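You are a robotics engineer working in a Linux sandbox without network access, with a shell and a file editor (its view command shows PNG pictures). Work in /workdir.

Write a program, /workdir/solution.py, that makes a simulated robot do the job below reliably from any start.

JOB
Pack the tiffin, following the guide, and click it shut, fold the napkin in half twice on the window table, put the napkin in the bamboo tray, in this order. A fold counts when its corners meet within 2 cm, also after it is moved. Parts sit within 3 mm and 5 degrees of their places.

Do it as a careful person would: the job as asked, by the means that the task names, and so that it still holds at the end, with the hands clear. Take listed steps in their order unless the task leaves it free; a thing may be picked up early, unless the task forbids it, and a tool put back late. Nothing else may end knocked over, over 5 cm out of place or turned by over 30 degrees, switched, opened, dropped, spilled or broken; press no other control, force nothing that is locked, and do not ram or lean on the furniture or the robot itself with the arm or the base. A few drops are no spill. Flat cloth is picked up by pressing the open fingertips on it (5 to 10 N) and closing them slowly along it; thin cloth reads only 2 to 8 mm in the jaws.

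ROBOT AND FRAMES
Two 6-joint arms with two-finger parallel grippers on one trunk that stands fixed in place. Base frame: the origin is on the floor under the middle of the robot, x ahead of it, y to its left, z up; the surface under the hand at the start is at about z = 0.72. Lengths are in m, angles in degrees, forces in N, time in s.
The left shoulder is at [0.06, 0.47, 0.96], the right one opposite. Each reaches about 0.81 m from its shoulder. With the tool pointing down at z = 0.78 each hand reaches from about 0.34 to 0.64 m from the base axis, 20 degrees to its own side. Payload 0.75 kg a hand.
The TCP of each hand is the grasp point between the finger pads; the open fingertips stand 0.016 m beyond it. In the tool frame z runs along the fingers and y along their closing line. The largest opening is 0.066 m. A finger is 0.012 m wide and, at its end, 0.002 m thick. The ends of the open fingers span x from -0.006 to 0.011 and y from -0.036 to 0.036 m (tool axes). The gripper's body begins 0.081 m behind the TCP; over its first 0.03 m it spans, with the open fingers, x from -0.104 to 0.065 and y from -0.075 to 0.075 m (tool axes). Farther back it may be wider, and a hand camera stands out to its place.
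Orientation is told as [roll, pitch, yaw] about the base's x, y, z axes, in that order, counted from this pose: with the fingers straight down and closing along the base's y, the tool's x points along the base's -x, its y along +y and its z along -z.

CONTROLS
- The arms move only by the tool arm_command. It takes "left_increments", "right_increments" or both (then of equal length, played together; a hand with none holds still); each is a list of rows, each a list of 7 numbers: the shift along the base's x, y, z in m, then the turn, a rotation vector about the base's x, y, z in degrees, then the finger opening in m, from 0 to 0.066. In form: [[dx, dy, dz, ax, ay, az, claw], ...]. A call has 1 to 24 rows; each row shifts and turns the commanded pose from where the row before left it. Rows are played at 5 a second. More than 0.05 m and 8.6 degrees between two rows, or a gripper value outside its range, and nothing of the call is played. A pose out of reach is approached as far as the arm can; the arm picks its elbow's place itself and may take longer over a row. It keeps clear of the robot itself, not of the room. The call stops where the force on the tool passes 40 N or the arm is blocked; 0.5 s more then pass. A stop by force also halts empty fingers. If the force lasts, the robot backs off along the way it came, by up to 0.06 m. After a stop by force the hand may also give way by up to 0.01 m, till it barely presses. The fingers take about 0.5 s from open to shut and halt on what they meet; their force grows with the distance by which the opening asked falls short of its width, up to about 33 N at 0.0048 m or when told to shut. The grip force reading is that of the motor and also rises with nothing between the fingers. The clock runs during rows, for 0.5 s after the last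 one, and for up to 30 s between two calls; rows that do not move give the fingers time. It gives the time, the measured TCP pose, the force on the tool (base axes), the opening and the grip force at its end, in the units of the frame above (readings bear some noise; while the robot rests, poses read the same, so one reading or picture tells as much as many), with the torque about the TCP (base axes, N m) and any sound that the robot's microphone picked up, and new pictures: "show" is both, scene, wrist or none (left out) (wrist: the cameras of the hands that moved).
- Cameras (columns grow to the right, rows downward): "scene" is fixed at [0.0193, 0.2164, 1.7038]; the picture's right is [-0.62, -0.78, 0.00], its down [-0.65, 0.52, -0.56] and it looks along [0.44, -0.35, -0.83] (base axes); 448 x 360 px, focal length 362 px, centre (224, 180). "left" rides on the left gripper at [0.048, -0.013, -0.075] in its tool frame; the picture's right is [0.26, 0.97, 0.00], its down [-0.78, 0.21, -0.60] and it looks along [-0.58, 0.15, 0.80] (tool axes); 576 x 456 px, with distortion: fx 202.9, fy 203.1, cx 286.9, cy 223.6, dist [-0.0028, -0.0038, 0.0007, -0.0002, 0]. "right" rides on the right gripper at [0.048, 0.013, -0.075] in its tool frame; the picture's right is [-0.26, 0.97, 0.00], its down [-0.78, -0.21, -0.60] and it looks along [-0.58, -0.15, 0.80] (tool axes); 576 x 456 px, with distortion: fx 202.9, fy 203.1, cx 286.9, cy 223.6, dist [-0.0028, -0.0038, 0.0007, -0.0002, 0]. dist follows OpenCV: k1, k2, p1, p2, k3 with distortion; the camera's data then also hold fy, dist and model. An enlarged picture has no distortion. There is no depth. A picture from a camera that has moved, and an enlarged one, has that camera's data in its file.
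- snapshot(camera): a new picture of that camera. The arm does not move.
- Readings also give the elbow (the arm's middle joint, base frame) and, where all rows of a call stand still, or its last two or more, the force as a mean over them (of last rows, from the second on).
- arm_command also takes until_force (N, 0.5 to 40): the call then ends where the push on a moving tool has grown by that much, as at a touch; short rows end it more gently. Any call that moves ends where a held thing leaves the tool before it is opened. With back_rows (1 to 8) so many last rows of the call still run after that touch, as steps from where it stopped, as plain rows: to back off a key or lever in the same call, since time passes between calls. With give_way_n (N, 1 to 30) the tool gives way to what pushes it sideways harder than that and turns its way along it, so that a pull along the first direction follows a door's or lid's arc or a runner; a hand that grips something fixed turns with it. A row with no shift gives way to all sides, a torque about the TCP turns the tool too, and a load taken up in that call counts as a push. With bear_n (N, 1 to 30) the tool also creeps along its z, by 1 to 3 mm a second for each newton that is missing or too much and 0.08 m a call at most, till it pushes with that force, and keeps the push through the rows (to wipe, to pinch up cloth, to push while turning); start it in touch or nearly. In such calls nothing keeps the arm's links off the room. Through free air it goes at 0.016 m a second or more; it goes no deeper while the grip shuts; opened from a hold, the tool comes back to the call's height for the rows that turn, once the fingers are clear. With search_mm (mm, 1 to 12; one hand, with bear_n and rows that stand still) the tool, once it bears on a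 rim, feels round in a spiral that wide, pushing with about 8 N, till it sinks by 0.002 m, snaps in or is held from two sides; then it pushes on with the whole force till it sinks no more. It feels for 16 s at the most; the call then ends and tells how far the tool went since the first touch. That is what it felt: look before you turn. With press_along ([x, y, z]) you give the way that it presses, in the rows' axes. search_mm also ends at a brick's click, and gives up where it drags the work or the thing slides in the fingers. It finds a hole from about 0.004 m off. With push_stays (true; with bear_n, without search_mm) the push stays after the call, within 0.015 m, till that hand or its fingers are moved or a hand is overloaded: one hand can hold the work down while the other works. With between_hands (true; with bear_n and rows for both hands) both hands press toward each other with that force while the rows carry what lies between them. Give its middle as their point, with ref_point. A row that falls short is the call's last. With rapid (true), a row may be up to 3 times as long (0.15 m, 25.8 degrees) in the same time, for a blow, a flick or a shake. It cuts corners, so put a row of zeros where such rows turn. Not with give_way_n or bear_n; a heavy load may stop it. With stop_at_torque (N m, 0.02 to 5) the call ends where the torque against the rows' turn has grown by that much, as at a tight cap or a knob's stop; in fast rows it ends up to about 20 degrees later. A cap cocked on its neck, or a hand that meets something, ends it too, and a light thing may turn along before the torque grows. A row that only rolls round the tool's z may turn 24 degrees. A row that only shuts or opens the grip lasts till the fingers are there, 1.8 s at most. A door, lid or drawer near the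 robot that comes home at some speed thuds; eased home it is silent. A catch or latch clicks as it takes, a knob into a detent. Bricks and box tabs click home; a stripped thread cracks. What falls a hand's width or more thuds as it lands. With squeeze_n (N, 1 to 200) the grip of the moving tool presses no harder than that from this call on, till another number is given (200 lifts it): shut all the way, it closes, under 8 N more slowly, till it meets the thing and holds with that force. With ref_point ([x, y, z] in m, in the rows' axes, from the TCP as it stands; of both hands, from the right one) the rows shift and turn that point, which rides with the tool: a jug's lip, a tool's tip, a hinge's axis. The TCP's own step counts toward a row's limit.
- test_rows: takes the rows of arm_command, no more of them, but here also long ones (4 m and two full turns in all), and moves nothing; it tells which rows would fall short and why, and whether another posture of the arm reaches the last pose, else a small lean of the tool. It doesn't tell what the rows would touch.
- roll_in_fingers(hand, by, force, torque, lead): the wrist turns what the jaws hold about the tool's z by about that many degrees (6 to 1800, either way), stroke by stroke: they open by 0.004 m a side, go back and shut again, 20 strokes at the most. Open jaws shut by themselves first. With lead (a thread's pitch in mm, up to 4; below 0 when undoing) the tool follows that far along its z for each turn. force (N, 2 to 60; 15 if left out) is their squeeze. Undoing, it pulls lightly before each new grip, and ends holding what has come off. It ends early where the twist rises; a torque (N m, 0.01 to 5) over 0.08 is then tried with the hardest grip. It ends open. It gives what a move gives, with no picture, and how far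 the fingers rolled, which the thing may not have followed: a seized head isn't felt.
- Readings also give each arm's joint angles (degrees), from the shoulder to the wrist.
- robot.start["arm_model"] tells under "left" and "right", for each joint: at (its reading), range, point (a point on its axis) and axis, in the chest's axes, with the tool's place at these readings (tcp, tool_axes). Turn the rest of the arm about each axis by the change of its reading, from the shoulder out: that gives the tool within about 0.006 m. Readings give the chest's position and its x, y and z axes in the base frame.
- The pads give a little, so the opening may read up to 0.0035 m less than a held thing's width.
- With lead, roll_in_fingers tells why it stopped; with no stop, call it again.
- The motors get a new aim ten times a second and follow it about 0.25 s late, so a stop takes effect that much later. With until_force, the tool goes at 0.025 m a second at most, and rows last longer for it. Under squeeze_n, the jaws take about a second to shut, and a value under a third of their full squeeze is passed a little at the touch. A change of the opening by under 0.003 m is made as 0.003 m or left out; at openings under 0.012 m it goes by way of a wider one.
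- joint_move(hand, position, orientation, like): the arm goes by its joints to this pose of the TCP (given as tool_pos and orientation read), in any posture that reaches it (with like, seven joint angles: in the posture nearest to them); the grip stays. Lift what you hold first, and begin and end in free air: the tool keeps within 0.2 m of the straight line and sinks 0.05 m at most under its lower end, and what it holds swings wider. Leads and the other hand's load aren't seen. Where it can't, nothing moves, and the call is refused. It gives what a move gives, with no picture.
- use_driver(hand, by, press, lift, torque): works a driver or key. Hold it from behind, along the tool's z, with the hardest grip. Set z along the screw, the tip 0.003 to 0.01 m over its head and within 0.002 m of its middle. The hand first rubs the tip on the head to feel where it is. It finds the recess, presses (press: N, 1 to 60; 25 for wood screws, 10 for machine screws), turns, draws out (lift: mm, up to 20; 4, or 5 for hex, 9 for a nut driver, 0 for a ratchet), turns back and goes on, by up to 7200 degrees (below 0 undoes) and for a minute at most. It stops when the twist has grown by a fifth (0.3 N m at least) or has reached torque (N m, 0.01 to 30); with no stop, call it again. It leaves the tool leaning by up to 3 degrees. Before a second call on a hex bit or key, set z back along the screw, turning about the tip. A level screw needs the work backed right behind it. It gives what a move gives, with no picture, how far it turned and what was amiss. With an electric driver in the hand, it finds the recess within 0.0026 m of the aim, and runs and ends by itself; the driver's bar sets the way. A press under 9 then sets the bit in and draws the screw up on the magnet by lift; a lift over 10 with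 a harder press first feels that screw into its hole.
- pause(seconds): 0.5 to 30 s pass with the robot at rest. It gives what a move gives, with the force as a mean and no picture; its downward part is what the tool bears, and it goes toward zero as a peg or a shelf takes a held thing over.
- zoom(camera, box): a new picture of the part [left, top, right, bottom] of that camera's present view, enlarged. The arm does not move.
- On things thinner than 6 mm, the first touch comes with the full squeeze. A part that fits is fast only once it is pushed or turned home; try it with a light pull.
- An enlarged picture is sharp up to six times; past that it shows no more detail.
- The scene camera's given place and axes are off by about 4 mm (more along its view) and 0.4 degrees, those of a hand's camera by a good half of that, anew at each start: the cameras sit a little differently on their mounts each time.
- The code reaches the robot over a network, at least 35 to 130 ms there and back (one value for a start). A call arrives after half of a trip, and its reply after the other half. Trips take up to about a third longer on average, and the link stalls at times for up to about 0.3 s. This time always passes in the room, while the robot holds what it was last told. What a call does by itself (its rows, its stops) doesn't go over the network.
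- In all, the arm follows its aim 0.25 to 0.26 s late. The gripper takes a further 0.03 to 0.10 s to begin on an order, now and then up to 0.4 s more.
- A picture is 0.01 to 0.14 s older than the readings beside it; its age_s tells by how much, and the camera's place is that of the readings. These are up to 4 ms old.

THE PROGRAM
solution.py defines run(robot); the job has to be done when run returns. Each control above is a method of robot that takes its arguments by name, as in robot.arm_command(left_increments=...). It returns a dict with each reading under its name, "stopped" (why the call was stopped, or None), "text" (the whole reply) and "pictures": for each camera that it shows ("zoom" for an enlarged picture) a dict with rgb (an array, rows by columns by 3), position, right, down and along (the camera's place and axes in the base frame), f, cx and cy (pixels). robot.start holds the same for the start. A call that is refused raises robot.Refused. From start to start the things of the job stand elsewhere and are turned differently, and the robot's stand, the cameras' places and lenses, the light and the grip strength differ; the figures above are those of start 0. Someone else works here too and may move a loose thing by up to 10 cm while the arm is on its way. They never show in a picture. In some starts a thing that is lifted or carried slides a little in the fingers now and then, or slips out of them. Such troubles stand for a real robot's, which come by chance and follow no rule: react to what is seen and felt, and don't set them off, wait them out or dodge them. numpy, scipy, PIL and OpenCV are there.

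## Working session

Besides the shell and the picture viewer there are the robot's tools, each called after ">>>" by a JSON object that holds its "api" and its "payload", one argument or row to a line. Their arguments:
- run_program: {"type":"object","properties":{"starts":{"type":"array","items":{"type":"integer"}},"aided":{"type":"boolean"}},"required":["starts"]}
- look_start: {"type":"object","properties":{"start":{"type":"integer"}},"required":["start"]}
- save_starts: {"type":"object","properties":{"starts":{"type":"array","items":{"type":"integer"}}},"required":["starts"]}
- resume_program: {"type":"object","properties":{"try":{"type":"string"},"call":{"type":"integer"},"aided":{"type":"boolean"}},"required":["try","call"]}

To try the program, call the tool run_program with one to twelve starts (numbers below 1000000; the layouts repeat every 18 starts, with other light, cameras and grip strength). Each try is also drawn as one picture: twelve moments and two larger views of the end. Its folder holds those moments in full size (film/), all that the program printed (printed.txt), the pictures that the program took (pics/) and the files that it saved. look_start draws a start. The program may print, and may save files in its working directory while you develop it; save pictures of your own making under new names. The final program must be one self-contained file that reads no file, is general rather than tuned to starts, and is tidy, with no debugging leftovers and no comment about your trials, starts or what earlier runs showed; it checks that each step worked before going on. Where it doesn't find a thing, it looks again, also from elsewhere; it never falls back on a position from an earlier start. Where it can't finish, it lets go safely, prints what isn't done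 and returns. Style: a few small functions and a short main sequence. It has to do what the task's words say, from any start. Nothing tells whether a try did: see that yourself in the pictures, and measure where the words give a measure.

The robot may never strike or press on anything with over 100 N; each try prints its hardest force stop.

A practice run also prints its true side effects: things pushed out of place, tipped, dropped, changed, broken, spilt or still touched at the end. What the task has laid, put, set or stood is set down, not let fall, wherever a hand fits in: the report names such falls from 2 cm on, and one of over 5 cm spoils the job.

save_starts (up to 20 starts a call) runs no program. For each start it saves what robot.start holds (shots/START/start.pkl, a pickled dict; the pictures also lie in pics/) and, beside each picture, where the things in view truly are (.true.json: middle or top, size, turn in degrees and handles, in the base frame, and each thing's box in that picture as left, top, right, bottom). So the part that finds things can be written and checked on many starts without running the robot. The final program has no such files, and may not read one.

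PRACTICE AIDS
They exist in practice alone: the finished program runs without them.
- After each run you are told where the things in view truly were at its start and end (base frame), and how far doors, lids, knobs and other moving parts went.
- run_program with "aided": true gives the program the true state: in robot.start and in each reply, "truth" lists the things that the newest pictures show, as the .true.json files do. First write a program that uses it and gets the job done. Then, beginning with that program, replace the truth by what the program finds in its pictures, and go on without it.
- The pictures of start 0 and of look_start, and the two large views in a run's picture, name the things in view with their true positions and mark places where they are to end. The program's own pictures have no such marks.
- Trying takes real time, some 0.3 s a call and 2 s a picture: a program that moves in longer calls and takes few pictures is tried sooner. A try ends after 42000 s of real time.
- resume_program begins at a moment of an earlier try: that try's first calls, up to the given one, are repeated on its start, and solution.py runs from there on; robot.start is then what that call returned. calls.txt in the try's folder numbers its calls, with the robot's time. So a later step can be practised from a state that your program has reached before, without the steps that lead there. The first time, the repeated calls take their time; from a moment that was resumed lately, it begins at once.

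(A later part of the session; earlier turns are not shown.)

```bash
cd /workdir && cat src/50_things.py src/55_survey.py && cat t_common.py t_tif.py t70.py t22.py
```

```text
# ---------------------------------------------------------------- things

def ring(radius, z=0.0, count=72):
    angles = np.linspace(0, 2 * np.pi, count, endpoint=False)
    return np.c_[radius * np.cos(angles), radius * np.sin(angles), np.full(count, z)]


TIN_RADIUS, LADDOO_RADIUS, TRAY_HALF = 0.056, 0.0185, 0.095
FLOOR, NESTING = 0.003, 0.005                  # a tin's floor over its foot; how deep it sits in the one below
ROTI = np.vstack([ring(0.0125, end, 36)[:, [2, 0, 1]] * [1, 1, 0.82] for end in (-0.033, 0.033)])
LADDOO = np.vstack([ring(LADDOO_RADIUS * np.cos(a), LADDOO_RADIUS * np.sin(a), 40) for a in np.linspace(-1.1, 1.5, 20)])
TRAY = ring(0.01, 0, 30) + np.sign(ring(0.01, 0, 30).round(9)) * (TRAY_HALF - 0.01)
WALL, SPOT = ring(TIN_RADIUS, -0.018), ring(0.005, 0, 6)

# body: points whose hull is the outline; height: of their origin over the foot; top: over the origin;
# core and radius: the plan, as half the sides of a rectangle and a margin round it;
# skin: points that show its colour; hue: red less green, and green less blue, as shares of the light.
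Shape = namedtuple("Shape", "count body height top core radius skin hue")
SHAPES = {
    "tray": Shape(1, TRAY, 0.020, 0, (0.085, 0.085), 0.01, ring(0.05, -0.016, 12), (0.06, 0.12)),
    "yellow tin": Shape(1, ring(TIN_RADIUS), 0.046, 0, (0, 0), TIN_RADIUS, WALL, (0.11, 0.18)),
    "red tin": Shape(1, ring(TIN_RADIUS), 0.046, 0, (0, 0), TIN_RADIUS, WALL, (0.34, 0)),
    "green tin": Shape(1, ring(TIN_RADIUS), 0.052, 0, (0, 0), TIN_RADIUS, WALL, (-0.21, 0.1)),
    "lid": Shape(1, ring(TIN_RADIUS), 0.009, 0.022, (0, 0), TIN_RADIUS, ring(0.035, 0.002, 12), (0.01, 0.01)),
    "roti": Shape(3, ROTI, 0.010, 0.010, (0.029, 0.008), 0.004, SPOT, (0.04, 0.085)),
    "laddoo": Shape(4, LADDOO, 0.0168, 0.014, (0, 0), LADDOO_RADIUS, SPOT, (0.12, 0.19)),
}
RESTING = np.array([0.02, 0.02, 0.0007, 0.002, 0.002, 0.5])      # how far a first guess may be off


class Thing:
    def __init__(self, kind, pos, yaw=0.0):
        self.kind, self.pos, self.rot = kind, np.array(pos, float), turn(yaw * UP)
        self.shape, self.body, self.support = SHAPES[kind], SHAPES[kind].body, 0.0
        self.small, self.tries = self.shape.count > 1, 0

    @property
    def yaw(self):
        return bearing(self.rot[:, 0])

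    def distance(self, points):
        """How far points lie outside it, or outside the column below it."""
        local = (points - self.pos) @ turn(self.yaw * UP)
        beside = np.linalg.norm(np.maximum(np.abs(local[..., :2]) - self.shape.core, 0), axis=-1) - self.shape.radius
        above = local[..., 2] - self.shape.top
        return np.where((beside > 0) & (above > 0), np.hypot(beside, above), np.maximum(beside, above))

    def points(self):
        return self.pos + self.body @ self.rot.T

    def outline(self, view, count=60):
        """Points spread evenly along its outline in a view: in its own axes, as pixels, their normals."""
        pixels = view.project(self.points())
        hull = cv2.convexHull(np.float32(pixels), returnPoints=False)[:, 0]
        hull = np.r_[hull, hull[0]]
        length = np.r_[0, np.cumsum(np.linalg.norm(np.diff(pixels[hull], axis=0), axis=1))]
        marks = (np.arange(count) + 0.5) / count * length[-1]
        own = np.transpose([np.interp(marks, length, axis) for axis in self.body[hull].T])
        pixels = view.project(self.pos + own @ self.rot.T)
        return own, pixels, normals(pixels, view.project(self.pos))

    def marks(self, view, reach):
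        """Its outline's points with a clear edge in reach; and how many are in sight at all."""
        own, pixels, outward = self.outline(view)
        seen = sample(view.free, pixels) > 0.5
        found, clear = find_edges(view.layers, pixels, outward, reach, 0.12)
        clear &= seen & (sample(view.free, found) > 0.5)
        return own[clear], found[clear], outward[clear], seen.sum()

    def fit(self, views, spread=RESTING, axes=np.eye(3), reach=0.006):
        """Move it onto the edges in these views; support tells what share of its outline they bear out."""
        pos, rot, x = self.pos, self.rot, np.zeros(6)

        def misses(x):
            self.pos, self.rot = pos + axes @ x[:3], turn(axes @ x[3:]) @ rot
            return np.concatenate([((view.project(self.pos + own @ self.rot.T) - found) * outward).sum(1)
                                   for view, (own, found, outward, _) in zip(views, marks)])

        def misfit(x):
            miss = misses(x)
            return np.r_[miss / np.sqrt(1 + (miss / softness) ** 2), 0.7 * x / spread]

        scales = [view.f / np.linalg.norm(view.pos - pos) for view in views]
        for share in (1, 0.6, 0.3, 0.15, 0.15):
            marks = [self.marks(view, max(2.5, share * reach * scale)) for view, scale in zip(views, scales)]
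            softness = max(0.8, share * reach * np.mean(scales) / 2)
            x = least_squares(misfit, x, x_scale=spread, max_nfev=8).x
        borne = np.abs(misses(x)) < max(1.0, 0.0008 * np.mean(scales))
        self.support = borne.sum() / max(25, sum(mark[3] for mark in marks))
        if self.small and borne.any():                               # one straight edge alone proves nothing
            self.support *= 1 - (unit(np.vstack([mark[0] for mark in marks])[borne] / self.body.max(0)).mean(0)[:2] ** 2).sum()
        return self

    def stain(self, views):
        """How far its colour in these views is from that of its kind."""
        colours, skin = [], self.pos + self.shape.skin
        for view in views:
            pixels, seen = view.project(skin), True
            if self.shape.skin is WALL:
                seen = (unit(view.pos - skin) * unit(WALL * [1, 1, 0])).sum(1) > 0.3
            colours.append(sample(view.rgb, pixels)[seen & (sample(view.free, pixels) > 0.5)])
        colours = np.vstack(colours)
        hues = -np.diff(colours) / (colours.sum(1, keepdims=True) + 20)
        return np.linalg.norm(np.median(hues, 0) - self.shape.hue) if len(hues) > 4 else 0.08


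def edge_field(views, plan, levels):
    """The edges that views show on a plan, as complex numbers: their strength, and twice their bearing."""
    total, weights = 0, 0.1
    for view in views:
        layers, seen = plan.lay(view, view.layers, levels)
        slope = (np.gradient(layers, axis=0) + 1j * np.gradient(layers, axis=1))
        steep = (view.pos[2] - levels) ** 2 / ((view.pos[2] - levels) ** 2 + ((plan.xy - view.pos[:2]) ** 2).sum(2))
        weight = cv2.erode(seen, disc(2)) * steep ** 2
        total, weights = total + weight * (slope ** 2).sum(2) / ((np.abs(slope) ** 2).sum(2) + 0.04 ** 2), weights + weight
    return total / weights


def candidates(kind, views, plan, floor, most):
    """Things of a kind at the places and turns where the views' edges suit its plan best."""
    shape, scores = SHAPES[kind], []
    field = edge_field(views, plan, floor + shape.height)
    yaws = np.radians({"roti": np.arange(0, 180, 10), "tray": np.arange(-45, 45, 3)}.get(kind, [0]))
    for yaw in yaws:
        local = plan.stencil(np.hypot(*shape.core) + shape.radius + 0.004, yaw)
        along, across = (np.sign(axis) * np.maximum(np.abs(axis) - half, 0) for axis, half in zip(local, shape.core))
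        band = np.abs(np.hypot(along, across) - shape.radius) < 0.0017
        twice = 2 * (np.arctan2(across, along) + yaw)
        scores.append(mean_under(field.real, band * np.cos(twice)) + mean_under(field.imag, band * np.sin(twice)))
    score, turns = np.max(scores, 0), np.argmax(scores, 0)
    peaks = np.argwhere((score == cv2.dilate(score, disc(5))) & (score > 0.15))
    peaks = sorted(map(tuple, peaks), key=lambda peak: -score[peak])[:most]
    return [Thing(kind, at(plan.xy[peak], floor[peak] + shape.height), yaws[turns[peak]]) for peak in peaks]


class Bench:
    """The board and the things on and round it, as last seen; of the stack, only its top and what lies in that."""
    HOLLOW = ("tray", "red tin", "green tin")

    def __init__(self, arm, board):
        self.arm, self.board, self.things, self.hold = arm, board, [], None

    def all(self, kind):
        return [thing for thing in self.things if thing.kind == kind]

    def contents(self, tin):
        return [thing for thing in self.things if thing.small and not tin.small and gap(thing.pos, tin.pos) < 0.05]

    def floor(self, xy, small=False):
        """The height on which a thing would stand at these points; a small one may lie in the tray or a tin."""
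        local = (xy - self.board[:2]) @ turn(self.board[2] * UP)[:2, :2]
        level = np.where((np.abs(local) < BOARD_HALF).all(-1), BOARD_Z, TABLE_Z)
        for thing in self.things:
            if small and thing.kind in self.HOLLOW:
                inside = thing.distance(np.concatenate([xy, 0 * xy[..., :1]], -1)) < -0.012
                level = np.maximum(level, inside * (thing.pos[2] - thing.shape.height + FLOOR))
        return level

    def overlap(self, thing, other):
        if thing.small and other.kind in self.HOLLOW:
            return False
        return other.distance(at(thing.pos, 0)) < min(thing.shape.radius + thing.shape.core[1], TIN_RADIUS) - 0.008

    def search(self, kind, views, centre, half, others, level=None):
        """The things of a kind that these views show near a point, apart from the others; the surest first."""
        plan, shape, found, kept = Plan(centre[:2], half, 0.002), SHAPES[kind], [], []
        floor = self.floor(plan.xy, shape.count > 1) if level is None else np.full(plan.xy.shape[:2], level)
        for thing in candidates(kind, views, plan, floor, 6 + 6 * shape.count):
            if thing.stain(views) < 0.13:
                near = [view for view in views if gap(view.pos, thing.pos) < 1.7 * (view.pos[2] - thing.pos[2])]
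                found.append((thing.fit(near or views).support - 3 * max(0, thing.stain(views) - 0.04), thing))
        DEBUG("search", kind, found)
        for merit, thing in sorted(found, key=lambda entry: -entry[0]):
            if merit > (0.45 if thing.small else 0.2) and not any(self.overlap(thing, other) for other in others + kept):
                kept.append(thing)
        return kept

    def seek(self, thing, views, half):
        """The likeliest sighting of a thing near where it was, or None."""
        others = [other for other in self.things if gap(other.pos, thing.pos) > (0 if thing.small else 0.05)]
        foot = thing.pos[2] - thing.shape.height
        found = self.search(thing.kind, views, thing.pos, half, others, foot if foot > BOARD_Z + 0.02 and not thing.small else None)
        return found[0] if found else None

    def update(self, thing, sighting):
        for food in self.contents(thing):
            food.pos = food.pos + at(sighting.pos - thing.pos, 0)
        thing.pos, thing.rot, thing.support = sighting.pos, turn(sighting.yaw * UP), sighting.support

    def confirm(self, thing, view):
        """Find a thing again in a close view, where it was or near there; tell whether it is seen."""
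        guesses = [thing.pos]
        if thing.small and thing.pos[2] < BOARD_Z + 0.03:
            levels = set(self.floor(thing.pos[:2] + ring(0.02, 0, 8)[:, :2], True))
            guesses = [view.ground(view.project(thing.pos), level + thing.shape.height) for level in levels]
        sightings = [Thing(thing.kind, pos, thing.yaw).fit([view], reach=reach) for pos in guesses for reach in (0.003, 0.008)]
        if max(sighting.support for sighting in sightings) < 0.65:
            sightings += [other for other in [self.seek(thing, [view], 0.14)] if other and other.support > 0.7]
        best = max(sightings, key=lambda sighting: sighting.support)
        DEBUG("confirm", thing, best)
        wedged = thing.kind == "roti" and thing.pos[2] > BOARD_Z + 0.03 and best.stain([view]) < 0.045   # its sides hardly show
        seen = best.support > (0.12 if wedged else 0.35)
        if seen:
            self.update(thing, best)
        return seen

# Per view: its place from the board's middle, its height, the hand's turn and lean in degrees, the opening.
BOARD_VIEWS = [(0.02, 0.17, 0.98, 0, -15, 0.066), (0.02, -0.12, 0.98, 0, -15, 0.04), (-0.03, -0.12, 0.93, -70, 0, 0.066),
               (-0.03, -0.02, 0.93, -100, 0, 0.04), (-0.05, 0.05, 0.93, 80, 0, 0.066), (0.02, 0.2, 0.92, 20, 0, 0.04)]
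MORE_VIEWS = [(0.08, 0.3, 0.94, 30, 10, 0.066), (0.0, 0.3, 0.94, -40, 0, 0.066), (0.1, 0.05, 0.94, 0, 0, 0.066),
              (-0.08, 0.05, 0.94, 0, 0, 0.066), (0.03, -0.25, 0.94, -20, 0, 0.066)]


def survey_board(arm, board, places=BOARD_VIEWS):
    views = []
    for x, y, z, yaw, lean, arm.opening in places:
        rot = hand_pose(*np.radians([yaw, lean, yaw]))
        arm.move(*arm.reaching(at(board[:2] + [x, y], z) + rot @ TIP, rot))
        views.append(look(arm))
    return views


def take_stock(arm):
    """Find the board, calibrate the arm on it, and find all things there; give also the views."""
    board = find_board(View(arm.robot.snapshot(camera="scene")["pictures"]["scene"]))
    if board is None:
        board = find_board(*survey_board(arm, arm.shoulder, [(0.35, 0.0, 1.05, 0, 0, OPEN)]))
    if board is None:
        raise Trouble("the board is not to be found")
    views = survey_board(arm, board)
    bench = Bench(arm, calibrate(views, board)[0])
    for places in ([], MORE_VIEWS):
        more, bench.things = survey_board(arm, bench.board, places), []
        for kind, shape in SHAPES.items():
            bench.things += bench.search(kind, views + more, bench.board[:2] + [0.02, 0.05], (0.29, 0.45), bench.things)[:shape.count]
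        missing = [kind for kind, shape in SHAPES.items() if len(bench.all(kind)) < shape.count]
        if not missing:
            return bench, views
    raise Trouble(f"not all is to be found: {', '.join(missing)}")


def park(arm):
    """Take a hand up and out of the other's way."""
    side, arm.opening = np.sign(arm.shoulder[1]), OPEN
    if arm.tip[2] < 0.92:
        arm.move(*arm.reaching(at(arm.tip, 0.93), arm.rot))
    arm.move(*arm.reaching(np.array([0.31, 0.33 * side, 0.95]), hand_pose(0.5 * side)))


def retire(arm):
    """Let go of anything still held just over the table, and park."""
    try:
        if arm.opening < 0.005 and 0.0005 < arm.width:
            arm.robot.arm_command(**{f"{arm.side}_increments": [[0, 0, -0.02, 0, 0, 0, 0]] * 16}, until_force=12)
            arm.read(arm.robot.pause(seconds=0.5))
            arm.grip(min(arm.width + 0.015, OPEN), 3)
            lift_off([arm], 0.016)
        park(arm)
    except (Trouble, arm.robot.Refused) as trouble:
        print(f"The {arm.side} hand is not parked ({trouble})")


# Per view: its place, the hand's turn and lean in degrees, the opening.
TABLE_VIEWS = {"right": [(0.36, 0.0, 0.9, -90, 0, 0.066), (0.36, 0.04, 0.92, 40, 0, 0.066)],
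               "left": [(0.36, 0.02, 0.96, -90, 0, 0.066), (0.45, 0.06, 0.9, -120, 0, 0.04), (0.33, -0.06, 0.92, -50, 15, 0.066),
                        (0.33, 0.08, 0.95, 0, 0, 0.04), (0.38, 0.12, 0.86, 70, 0, 0.066)]}


def calibrate_both(left, bench, views):
    """Calibrate the arms together, on the board and on the napkin's checks."""
    for arm in (bench.arm, left):
        views = views + survey_board(arm, np.zeros(3), TABLE_VIEWS[arm.side])
        park(arm)
    bench.board = calibrate(views, bench.board)[0]

import pickle, os
np.set_printoptions(suppress=True,precision=3,linewidth=200)
NAME={'laddoo sweet':'laddoo','roti roll':'roti','red tiffin tin':'red tin','green tiffin tin':'green tin','yellow rice tin':'yellow tin','tiffin lid':'lid','bamboo tray':'tray'}
D=np.radians
class Dev:
    def __init__(s,robot,state=None):
        s.robot=robot; s.T=[]; s.log=[]; s.last=''
        if hasattr(robot,'arm_command'):
            inner=robot.arm_command
            def logged(**o):
                r=inner(**o); odd=[l for l in r['text'].split('\n') if l.strip() and not l.startswith(('left_','right_','chest','t:','heard: snap','left joints allow','right joints allow','stops so far'))]
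                if odd and odd[0][:25]!=s.last and 'joint 2 at its end' not in odd[0]: print('  !! t=%.1f'%r['t'],[l[:110] for l in odd])
                s.last=odd[0][:25] if odd else s.last
                return r
            robot.arm_command=logged
        if state:
            st=pickle.load(open(state,'rb')); now=robot.start; robot.start=dict(now,arm_model=st['model']); s.T=st['T']; s.board=st['board']
        s.R,s.L=Arm(robot,'right'),Arm(robot,'left'); s.note(robot.start)
        if state: s.R.offsets,s.R.mount=st['R']; s.L.offsets,s.L.mount=st['L']; s.R.opening=st.get('opening',OPEN)
    def note(s,r):
        new=r.get('truth',[]); s.T=[o for o in s.T if o['name'] not in [n['name'] for n in new]]+new
    def look(s,arm=None,tag=''):
        arm=arm or s.R; r=s.robot.snapshot(camera=arm.side); s.note(r); s.log.append(dict(tag=tag,side=arm.side,q=arm.q.copy(),width=arm.width,pic=r['pictures'][arm.side],truth=r.get('truth'))); return View(r['pictures'][arm.side],arm)
    def scene(s,P=None,half=0.1):
        if P is None: r=s.robot.snapshot(camera='scene')
        else:
            s.sv=v=View(s.robot.snapshot(camera='scene')['pictures']['scene']) if not hasattr(s,'sv') else s.sv; u=v.project(np.array(P)); h=half*v.f/np.linalg.norm(v.pos-P)
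            r=s.robot.zoom(camera='scene',box=[max(0,u[0]-h*1.25),max(0,u[1]-h),min(448,u[0]+h*1.25),min(360,u[1]+h)])
        s.note(r); return r
    def true(s,name): return [o for o in s.T if name in (NAME.get(o['name']),o['name']) and o['name']!='tray']
    def show(s,name): print('   truth',name,[(o['centre'],o.get('yaw'),o.get('tilt')) for o in s.true(name)])
    def thing(s,o):
        tb=s.true('blue board')[0]; k=NAME[o['name']]
        p=on_board(s.board,(at(o['centre'],0)-at(tb['centre'],0))@turn(D(tb['yaw']+90)*UP)); p[2]=o['foot_top_z'][0]+SHAPES[k].height
        return Thing(k,p,D(o['yaw']+90))
    def calib(s):
        R=s.R; b=find_board(View(s.robot.start['pictures']['scene'])); V=[]
        for dx,dy,z,yaw,lean,w in [(0.02,0.17,0.98,0,-15,.066),(0.02,-0.12,0.98,0,-15,.04),(-0.03,-0.12,0.92,-70,0,.066),(-0.03,-0.02,0.92,-100,0,.04),(-0.05,0.05,0.92,80,0,.066),(0.02,0.2,0.9,20,0,.04)]:
            R.opening=w; R.move(at(b[:2]+[dx,dy],z),hand_pose(D(yaw),D(lean),D(yaw))); V.append(s.look(tag='survey'))
        s.board,n,e=calibrate(V,b); s.V=V; print('calib',n,round(e,2))
    def st(s,tag='',arm=None):
        A=arm or s.R; r=A.reply; print(tag,'pos',(A.pos*1e3).round(1),'tilt',np.degrees(A.rot[:2,2]).round(1),'F',A.force,'w',A.width,'gf',r[A.side+'_grip_force'],r['stopped'],[l for l in r['text'].split('\n') if not l.startswith(('left','right','chest','t:'))])
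    def save(s):
        pickle.dump(dict(model=s.robot.start['arm_model'],T=s.T,board=s.board if hasattr(s,'board') else None,R=(s.R.offsets,s.R.mount),L=(s.L.offsets,s.L.mount),log=s.log,opening=s.R.opening),open('state.pkl','wb'))
def corners(d):
    return np.array(d.true('napkin')[0]['own_corners'])
def nap(d,tag=''):
    if not d.true('napkin'): return
    o=d.true('napkin')[0]; print('   nap',tag,(np.array(o['own_corners'])*1e3).round().astype(int).tolist(),o['top_z'],o['lies_open'])
def calibL(d):
    L,R=d.L,d.R; V=list(d.V)
    for x,y,z,yaw in [(0.36,0.0,0.9,-90),(0.36,0.04,0.92,40)]:
        R.move(*R.reaching(np.array([x,y,z]),hand_pose(D(yaw)))); V.append(d.look(R,tag='right'))
    R.move(np.array([.3,-.42,.95]),hand_pose(0))
    for x,y,z,yaw,lean,w in [(0.36,0.02,0.96,-90,0,.066),(0.45,0.06,0.9,-120,0,.04),(0.33,-0.06,0.92,-50,15,.066),(0.33,0.08,0.95,0,0,.04),(0.38,0.12,0.86,70,0,.066)]:
        L.opening=w; L.move(np.array([x,y,z]),hand_pose(D(yaw),D(lean),D(yaw))); V.append(d.look(L,tag='left'))
    d.board,n,e=calibrate(V,d.board); print('calibL',n,round(e,2))
def mine(d,p):
    tb=d.true('blue board')[0]; p=np.array(p,float)
    return on_board(d.board,(p-at(tb['centre'],0))@turn(D(tb['yaw']+90)*UP))

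def P(x,y,z): return np.array([x,y,z],float)
X,Y=P(1,0,0),P(0,1,0)
def shot(d,tag,pic=True):
    if pic: d.scene(P(.38,-.05,.75),.25)
    nap(d,tag); print('     L',(d.L.tip*1e3).round(),d.L.width,'R',(d.R.tip*1e3).round(),d.R.width,d.L.reply['stopped'] or d.R.reply['stopped'] or '')
def hook(d):
    def look(arm):
        v=d.look(arm); nap(d); return v
    globals()['look']=look
DRY=bool(os.environ.get('DRY'))
mm=lambda v,k=0:(np.array(v)*1e3).round(k).astype(float if k else int).tolist()
def nearest(d,t): return min(d.true(t.kind),key=lambda o:np.linalg.norm(d.thing(o).pos-t.pos))
def report(d,kinds=('red tin','roti','green tin','laddoo','lid')):
    y=np.array(d.true('yellow tin')[0]['centre']); Rm=turn(D(d.true('blue board')[0]['yaw']+90)*UP); out=[]
    for k in kinds:
        for o in d.true(k):
            e=(np.array(o['centre'])-y)@Rm
            if np.hypot(*e[:2])<.05: out.append('%s%s'%(k[:2],mm(e[:2] if k in('roti','laddoo') else e))+('y%d'%np.degrees(wrap(D(o['yaw']+90)-d.board[2],np.pi)) if k=='roti' else '')+('t%d'%o['tilt'] if o['tilt'] else ''))
    return ('Y%s '%mm(y[:2])+' '.join(out)).replace(', ',',')
def tif_hooks(d,verbose=False):
    R=d.R; p=lambda *a:print(*[str(k).replace(', ',',') for k in a],end=' ')
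    def dbg(tag,*a):
        if DRY: return
        if tag=='gripped': p(a[0].thing.kind,'y%d l%d'%(np.degrees(bearing(-R.rot[:,0])),np.degrees(np.arccos(-R.rot[2,2]))),'t=%.0f'%R.reply['t'])
        if tag=='held': h=a[0]; p('held',mm(h.pos-TIP),'%.1f'%a[1].support,'t%d'%nearest(d,a[1])['tilt'])
        if tag=='confirm' and (a[1].support<.55 or gap(a[0].pos,a[1].pos)>.006): p('<%s %.2f moved %d>'%(a[0].kind,a[1].support,1e3*gap(a[0].pos,a[1].pos)))
        if tag=='down': p('dn',mm(R.pos-a[1]))
        if verbose and tag in('down','open') and a[0].thing.kind=='laddoo': d.look(); p(tag,report(d,['laddoo']),'|')
        if tag=='press' and 'heard' in R.reply['text']: p('snap',a[0])
        if tag=='inspect':
            t=a[0]; print('seen',*[mm(((k.pos-t[0].pos)@turn(d.board[2]*UP))[:2]) for k in t[1:]],report(d,[t[-1].kind]))
    globals().update(DEBUG=dbg,nap=lambda *a:None); hook(d)
def stock(d):
    if DRY:
        tb=d.true('blue board')[0]; d.board=np.r_[tb['centre'][:2],D(tb['yaw']+90)]; Thing.fit=lambda s,*a,**k:s; Hold.firm=lambda s:True; Bench.confirm=lambda *a:True
        B=Bench(d.R,d.board); B.things=[d.thing(o) for o in d.T if o['name'] in NAME]; inner=press_home; globals()['press_home']=lambda *a:inner(*a) or True
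        for t in B.things: t.pos[2]=max(t.pos[2],TABLE_Z+t.shape.height)
        inner2=take
        def tk(B,t,p,r,w): print('[%s %d w%d y%d l%d]'%(t.kind[:2],1e3*room(B,t,(p,r),w),w*1e3,np.degrees(bearing(-r[:,0])),np.degrees(np.arccos(min(1,-r[2,2])))),end=' '); return inner2(B,t,p,r,w)
        globals()['take']=tk
        if os.environ.get('MOVE'): B.all('yellow tin')[0].pos[:2]+=eval(os.environ['MOVE'])
        return B
    B,d.V=take_stock(d.R); d.board=B.board
    for e in d.log: e['tag']='survey'
    print('stock err',mm(max(gap(t.pos,d.thing(nearest(d,t)).pos) for t in B.things))); return B
def run(robot):
    d=Dev(robot); L,R=d.L,d.R; tif_hooks(d); inner=DEBUG
    def quiet(tag,*a):
        if tag=='confirm' and (a[1].support<.3 or gap(a[0].pos,a[1].pos)>.008) or tag=='press': inner(tag,*a)
        if tag=='gripped': print(a[0].thing.kind[:2],end=' ')
    globals().update(DEBUG=quiet,RETRIES=1)
    try:
        park(L); bench,views=take_stock(R); d.board=bench.board
        pack_tiffin(bench); calibrate_both(L,bench,views); d.board=bench.board; near=bench.board[0]-TABLE_EDGE
        print('\nTIFFIN t=%.0f'%L.reply['t'],report(d)); d.log=[]; hooks(d)
        fetch_napkin(L,R,fold_napkin(L,R,near),near); stow_napkin(bench)
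    except Trouble as e: print('TROUBLE',e)
    finally: d.save()
    for A in (L,R): retire(A)
def run(robot):
    d=Dev(robot); tif_hooks(d,True)
    try:
        d.L.move(P(.3,.3,.95)); B=stock(d); pack_tiffin(B); d.R.move(P(.3,-.45,.98),hand_pose(0))
        if not DRY: d.scene(P(.52,-.46,.8),.12); print('END',report(d))
    except Trouble as e: print('TROUBLE',e)
    finally: d.save()
```

>>> {"api": "resume_program", "payload": {
  "try": "153_start9",
  "call": 614,
  "aided": true
}}

```text
start 9: the program ran to its end; ended at 910 s after 180 calls; force stops 0; side effects: tf lid is still touched; picture: runs/154_start9/film.png
truly, at the start (base frame, m): yellow rice tin middle [0.588, -0.419, 0.752], turned 166.0 degrees; roti roll middle [0.339, -0.383, 0.739], turned 4.0 degrees; roti roll middle [0.42, -0.393, 0.739], turned -10.0 degrees; roti roll middle [0.466, -0.408, 0.739], turned 0.0 degrees; laddoo sweet middle [0.704, -0.14, 0.736], turned 84.0 degrees; laddoo sweet middle [0.553, -0.273, 0.747], turned -90.0 degrees; laddoo sweet middle [0.622, -0.199, 0.747], turned -90.0 degrees; laddoo sweet middle [0.64, -0.269, 0.747], turned -55.0 degrees; red tiffin tin middle [0.385, -0.544, 0.752], turned -90.0 degrees; green tiffin tin middle [0.47, -0.671, 0.755], turned -90.0 degrees; tiffin lid middle [0.57, -0.559, 0.744], turned -90.0 degrees; napkin middle [0.445, 0.154, 0.72], its own corners [[0.348, 0.318, 0.721], [0.282, 0.067, 0.721], [0.536, -0.003, 0.721], [0.601, 0.249, 0.722]], 100% lying open; tray top [0.419, -0.235, 0.733], turned -90.0 degrees; bamboo tray middle [0.419, -0.235, 0.739], turned -90.0 degrees; blue board middle [0.486, -0.433, 0.724], turned -90.0 degrees
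truly, at the end (base frame, m): yellow rice tin middle [0.586, -0.408, 0.752], turned 174.0 degrees; roti roll middle [0.582, -0.382, 0.783], turned -82.0 degrees; roti roll middle [0.589, -0.427, 0.783], turned -82.0 degrees; roti roll middle [0.585, -0.404, 0.783], turned -82.0 degrees; laddoo sweet middle [0.565, -0.423, 0.829], turned -79.0 degrees; laddoo sweet middle [0.603, -0.415, 0.831], turned -134.0 degrees; laddoo sweet middle [0.567, -0.387, 0.831], turned 84.0 degrees; red tiffin tin middle [0.586, -0.408, 0.792], turned -82.0 degrees; green tiffin tin middle [0.586, -0.408, 0.835], turned -79.0 degrees; tiffin lid middle [0.587, -0.403, 0.893], turned 2.0 degrees; napkin middle [0.445, 0.154, 0.72], its own corners [[0.348, 0.318, 0.721], [0.282, 0.067, 0.721], [0.536, -0.003, 0.721], [0.601, 0.249, 0.722]], 100% lying open; tray top [0.42, -0.234, 0.733], turned -90.0 degrees; blue board middle [0.487, -0.433, 0.724], turned -90.0 degrees; tiffin guide middle [0.795, -0.444, 0.853], turned -87.0 degrees; bamboo tray middle [0.42, -0.234, 0.739], turned -90.0 degrees
S1 [5,1,10] t 10 -> [5,2,3] t 7 base [-1,1] hand [-1,2,4]
S1 [0,-5,12] t 8 -> [1,0,1] t 0 base [-1,1] hand [0,5,1]
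S1 [-4,0,12] t 0 -> [0,0,1] t 0 base [-5,0] hand [0,0,1]
S1 [0,5,11] t 0 -> [1,1,1] t 0 base [2,2] hand [3,-3,0]
S1 [-1,3,13] t 1 -> [0,0,1] t 0 base [0,1] hand [0,0,1]
S0 [0,3,12] t 0 -> [0,0,1] t 0 base [1,2] hand [1,-1,0]
S0 [4,0,12] t 0 -> [1,1,1] t 0 base [3,0] hand [1,0,0]
S2 [0,4,14] t 0 ->   !! t=865.5 ['the right tool went since the first touch: [-0.0024, -0.0012, -0.0025]']
[1,0,1] t 0 base [-3,1] hand [-1,-3,-1]
S2 [-4,0,12] t 2 -> [1,0,1] t 0 base [1,2] hand [5,2,0]
```

```bash
cd /workdir && cat runs/153_start9/printed.txt | cut -c1-1500 && cat runs/153_start4/printed.txt | cut -c1-1500; echo 153_start4 > from.txt
```

```text
137 (t59, resume 135_start3/258): hem-stack scoop depth .025 takes only the top pair
138: deeper hem-stack scoop jams. -> HANDOVER: turn +69 (open side to +y), reuse overhang/pinch_corner, hang, R face-pinches hem stack ~50mm from corner, drags over -y rim toward +y, lean .7 (old/70_napkin_J.py = before)
139: 33mm overhang of 4 layers droops -> jam; keep 20
140: handover itself works; L stub 17 missed the top layer -> overhang 30, wide-open pinch from below
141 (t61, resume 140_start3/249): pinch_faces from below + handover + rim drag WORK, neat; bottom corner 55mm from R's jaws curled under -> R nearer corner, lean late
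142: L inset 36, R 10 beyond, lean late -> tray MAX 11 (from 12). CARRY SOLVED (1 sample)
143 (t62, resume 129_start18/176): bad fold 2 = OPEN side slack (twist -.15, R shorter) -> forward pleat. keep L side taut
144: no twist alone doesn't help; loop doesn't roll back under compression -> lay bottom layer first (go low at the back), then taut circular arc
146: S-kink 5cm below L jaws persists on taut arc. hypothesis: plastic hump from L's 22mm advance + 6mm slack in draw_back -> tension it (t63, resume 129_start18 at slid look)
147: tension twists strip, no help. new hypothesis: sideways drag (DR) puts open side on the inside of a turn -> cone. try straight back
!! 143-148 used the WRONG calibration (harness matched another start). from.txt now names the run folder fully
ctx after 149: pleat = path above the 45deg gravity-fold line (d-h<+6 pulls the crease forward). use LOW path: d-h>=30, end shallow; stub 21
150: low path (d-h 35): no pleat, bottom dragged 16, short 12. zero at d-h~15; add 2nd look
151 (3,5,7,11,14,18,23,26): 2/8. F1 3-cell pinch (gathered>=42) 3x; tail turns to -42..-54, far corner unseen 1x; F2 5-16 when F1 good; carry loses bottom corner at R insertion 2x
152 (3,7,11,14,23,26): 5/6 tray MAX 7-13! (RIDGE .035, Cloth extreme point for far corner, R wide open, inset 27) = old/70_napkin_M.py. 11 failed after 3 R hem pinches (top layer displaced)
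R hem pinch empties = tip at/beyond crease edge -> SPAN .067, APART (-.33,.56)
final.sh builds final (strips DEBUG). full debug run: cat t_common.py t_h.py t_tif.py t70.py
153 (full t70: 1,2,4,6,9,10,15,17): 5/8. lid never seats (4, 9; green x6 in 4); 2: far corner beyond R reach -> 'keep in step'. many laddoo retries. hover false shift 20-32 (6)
re snap 23 ro ro ro gr gr snap 23 la la la la la la la li li li li li li TROUBLE the lid is not in its place
re snap 16 <roti 0.80 moved 53> ro ro ro gr gr <green tin 0.29 moved 1> gr gr gr gr snap 23 la la la la la la <laddoo 0.99 moved 8> la li li li li li li TROUBLE the lid is not in its place
```

>>> {"api": "resume_program", "payload": {
  "try": "153_start4",
  "call": 196,
  "aided": true
}}

```text
start 4: the program ran to its end; ended at 415 s after 182 calls; force stops 0; side effects: tf green is still touched; picture: runs/155_start4/film.png
truly, at the start (base frame, m): yellow rice tin middle [0.528, -0.429, 0.752], turned -90.0 degrees; roti roll middle [0.309, -0.409, 0.739], turned 97.0 degrees; roti roll middle [0.431, -0.532, 0.739], turned -172.0 degrees; roti roll middle [0.412, -0.43, 0.739], turned 0.0 degrees; laddoo sweet middle [0.498, -0.219, 0.747], turned -90.0 degrees; laddoo sweet middle [0.498, -0.294, 0.747], turned -90.0 degrees; laddoo sweet middle [0.593, -0.217, 0.747], turned 163.0 degrees; laddoo sweet middle [0.593, -0.297, 0.747], turned -177.0 degrees; red tiffin tin middle [0.333, -0.567, 0.752], turned -90.0 degrees; green tiffin tin middle [0.419, -0.693, 0.755], turned -90.0 degrees; tiffin lid middle [0.518, -0.579, 0.744], turned -90.0 degrees; napkin middle [0.361, 0.124, 0.72], its own corners [[0.215, 0.247, 0.721], [0.236, -0.013, 0.721], [0.498, 0.005, 0.721],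 [0.477, 0.264, 0.722]], 100% lying open; window table top [0.605, -0.45, 0.72], turned -90.0 degrees; tray top [0.364, -0.257, 0.733], turned -90.0 degrees; bamboo tray middle [0.364, -0.257, 0.739], turned -90.0 degrees; blue board middle [0.433, -0.455, 0.724], turned -90.0 degrees
truly, at the end (base frame, m): yellow rice tin middle [0.529, -0.424, 0.752], turned -97.0 degrees; roti roll middle [0.533, -0.397, 0.783], turned 79.0 degrees; roti roll middle [0.528, -0.443, 0.783], turned -101.0 degrees; laddoo sweet middle [0.498, -0.219, 0.747], turned -90.0 degrees; laddoo sweet middle [0.498, -0.294, 0.747], turned -90.0 degrees; laddoo sweet middle [0.593, -0.217, 0.747], turned 163.0 degrees; laddoo sweet middle [0.593, -0.297, 0.747], turned -177.0 degrees; red tiffin tin middle [0.529, -0.424, 0.792], turned -101.0 degrees; green tiffin tin middle [0.526, -0.424, 0.857], turned -63.0 degrees; tiffin lid middle [0.519, -0.579, 0.744], turned -90.0 degrees; napkin middle [0.361, 0.124, 0.72], its own corners [[0.215, 0.247, 0.721], [0.236, -0.013, 0.721], [0.498, 0.005, 0.721], [0.477, 0.264, 0.722]], 100% lying open; window table top [0.605, -0.45, 0.72], turned -90.0 degrees; tray top [0.364, -0.257, 0.733], turned -90.0 degrees; blue board middle [0.433, -0.455, 0.724], turned -90.0 degrees; bamboo tray middle [0.364, -0.257, 0.739], turned -90.0 degrees; tiffin guide middle [0.735, -0.504, 0.853], turned -89.0 degrees
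S1 [3,-1,12] t 0 -> [1,1,1] t 1 base [3,2] hand [0,3,-1]
S1 [-1,-5,13] t 0 -> [0,1,1] t 1 base [0,-10] hand [1,-5,-1]
S1 [-4,1,13] t 0 -> [0,0,1] t 1 base [-3,1] hand [1,0,0]
S1 [0,6,12] t 1 -> [0,0,1] t 1 base [0,7] hand [1,2,0]
S1 [0,0,12] t 0 -> [0,0,1] t 0 base [-1,0] hand [-1,0,0]
S0 [-1,3,12] t 1 -> [1,4,6] t 0 base [2,0] hand [4,1,6]
S0 [2,2,11] t 2 -> [0,0,2] t 1 base [2,0] hand [0,0,0]
S2 [-2,4,13] t 1 ->   !! t=370.2 ['the right tool went since the first touch: [0.0045, 0.0069, -0.0009]']
[2,3,1] t 6 base [1,7] hand [7,7,-1]
S2 [-4,-1,13] t 3 -> [-3,0,4] t 6 base [-6,-3] hand [-4,-2,1]
```

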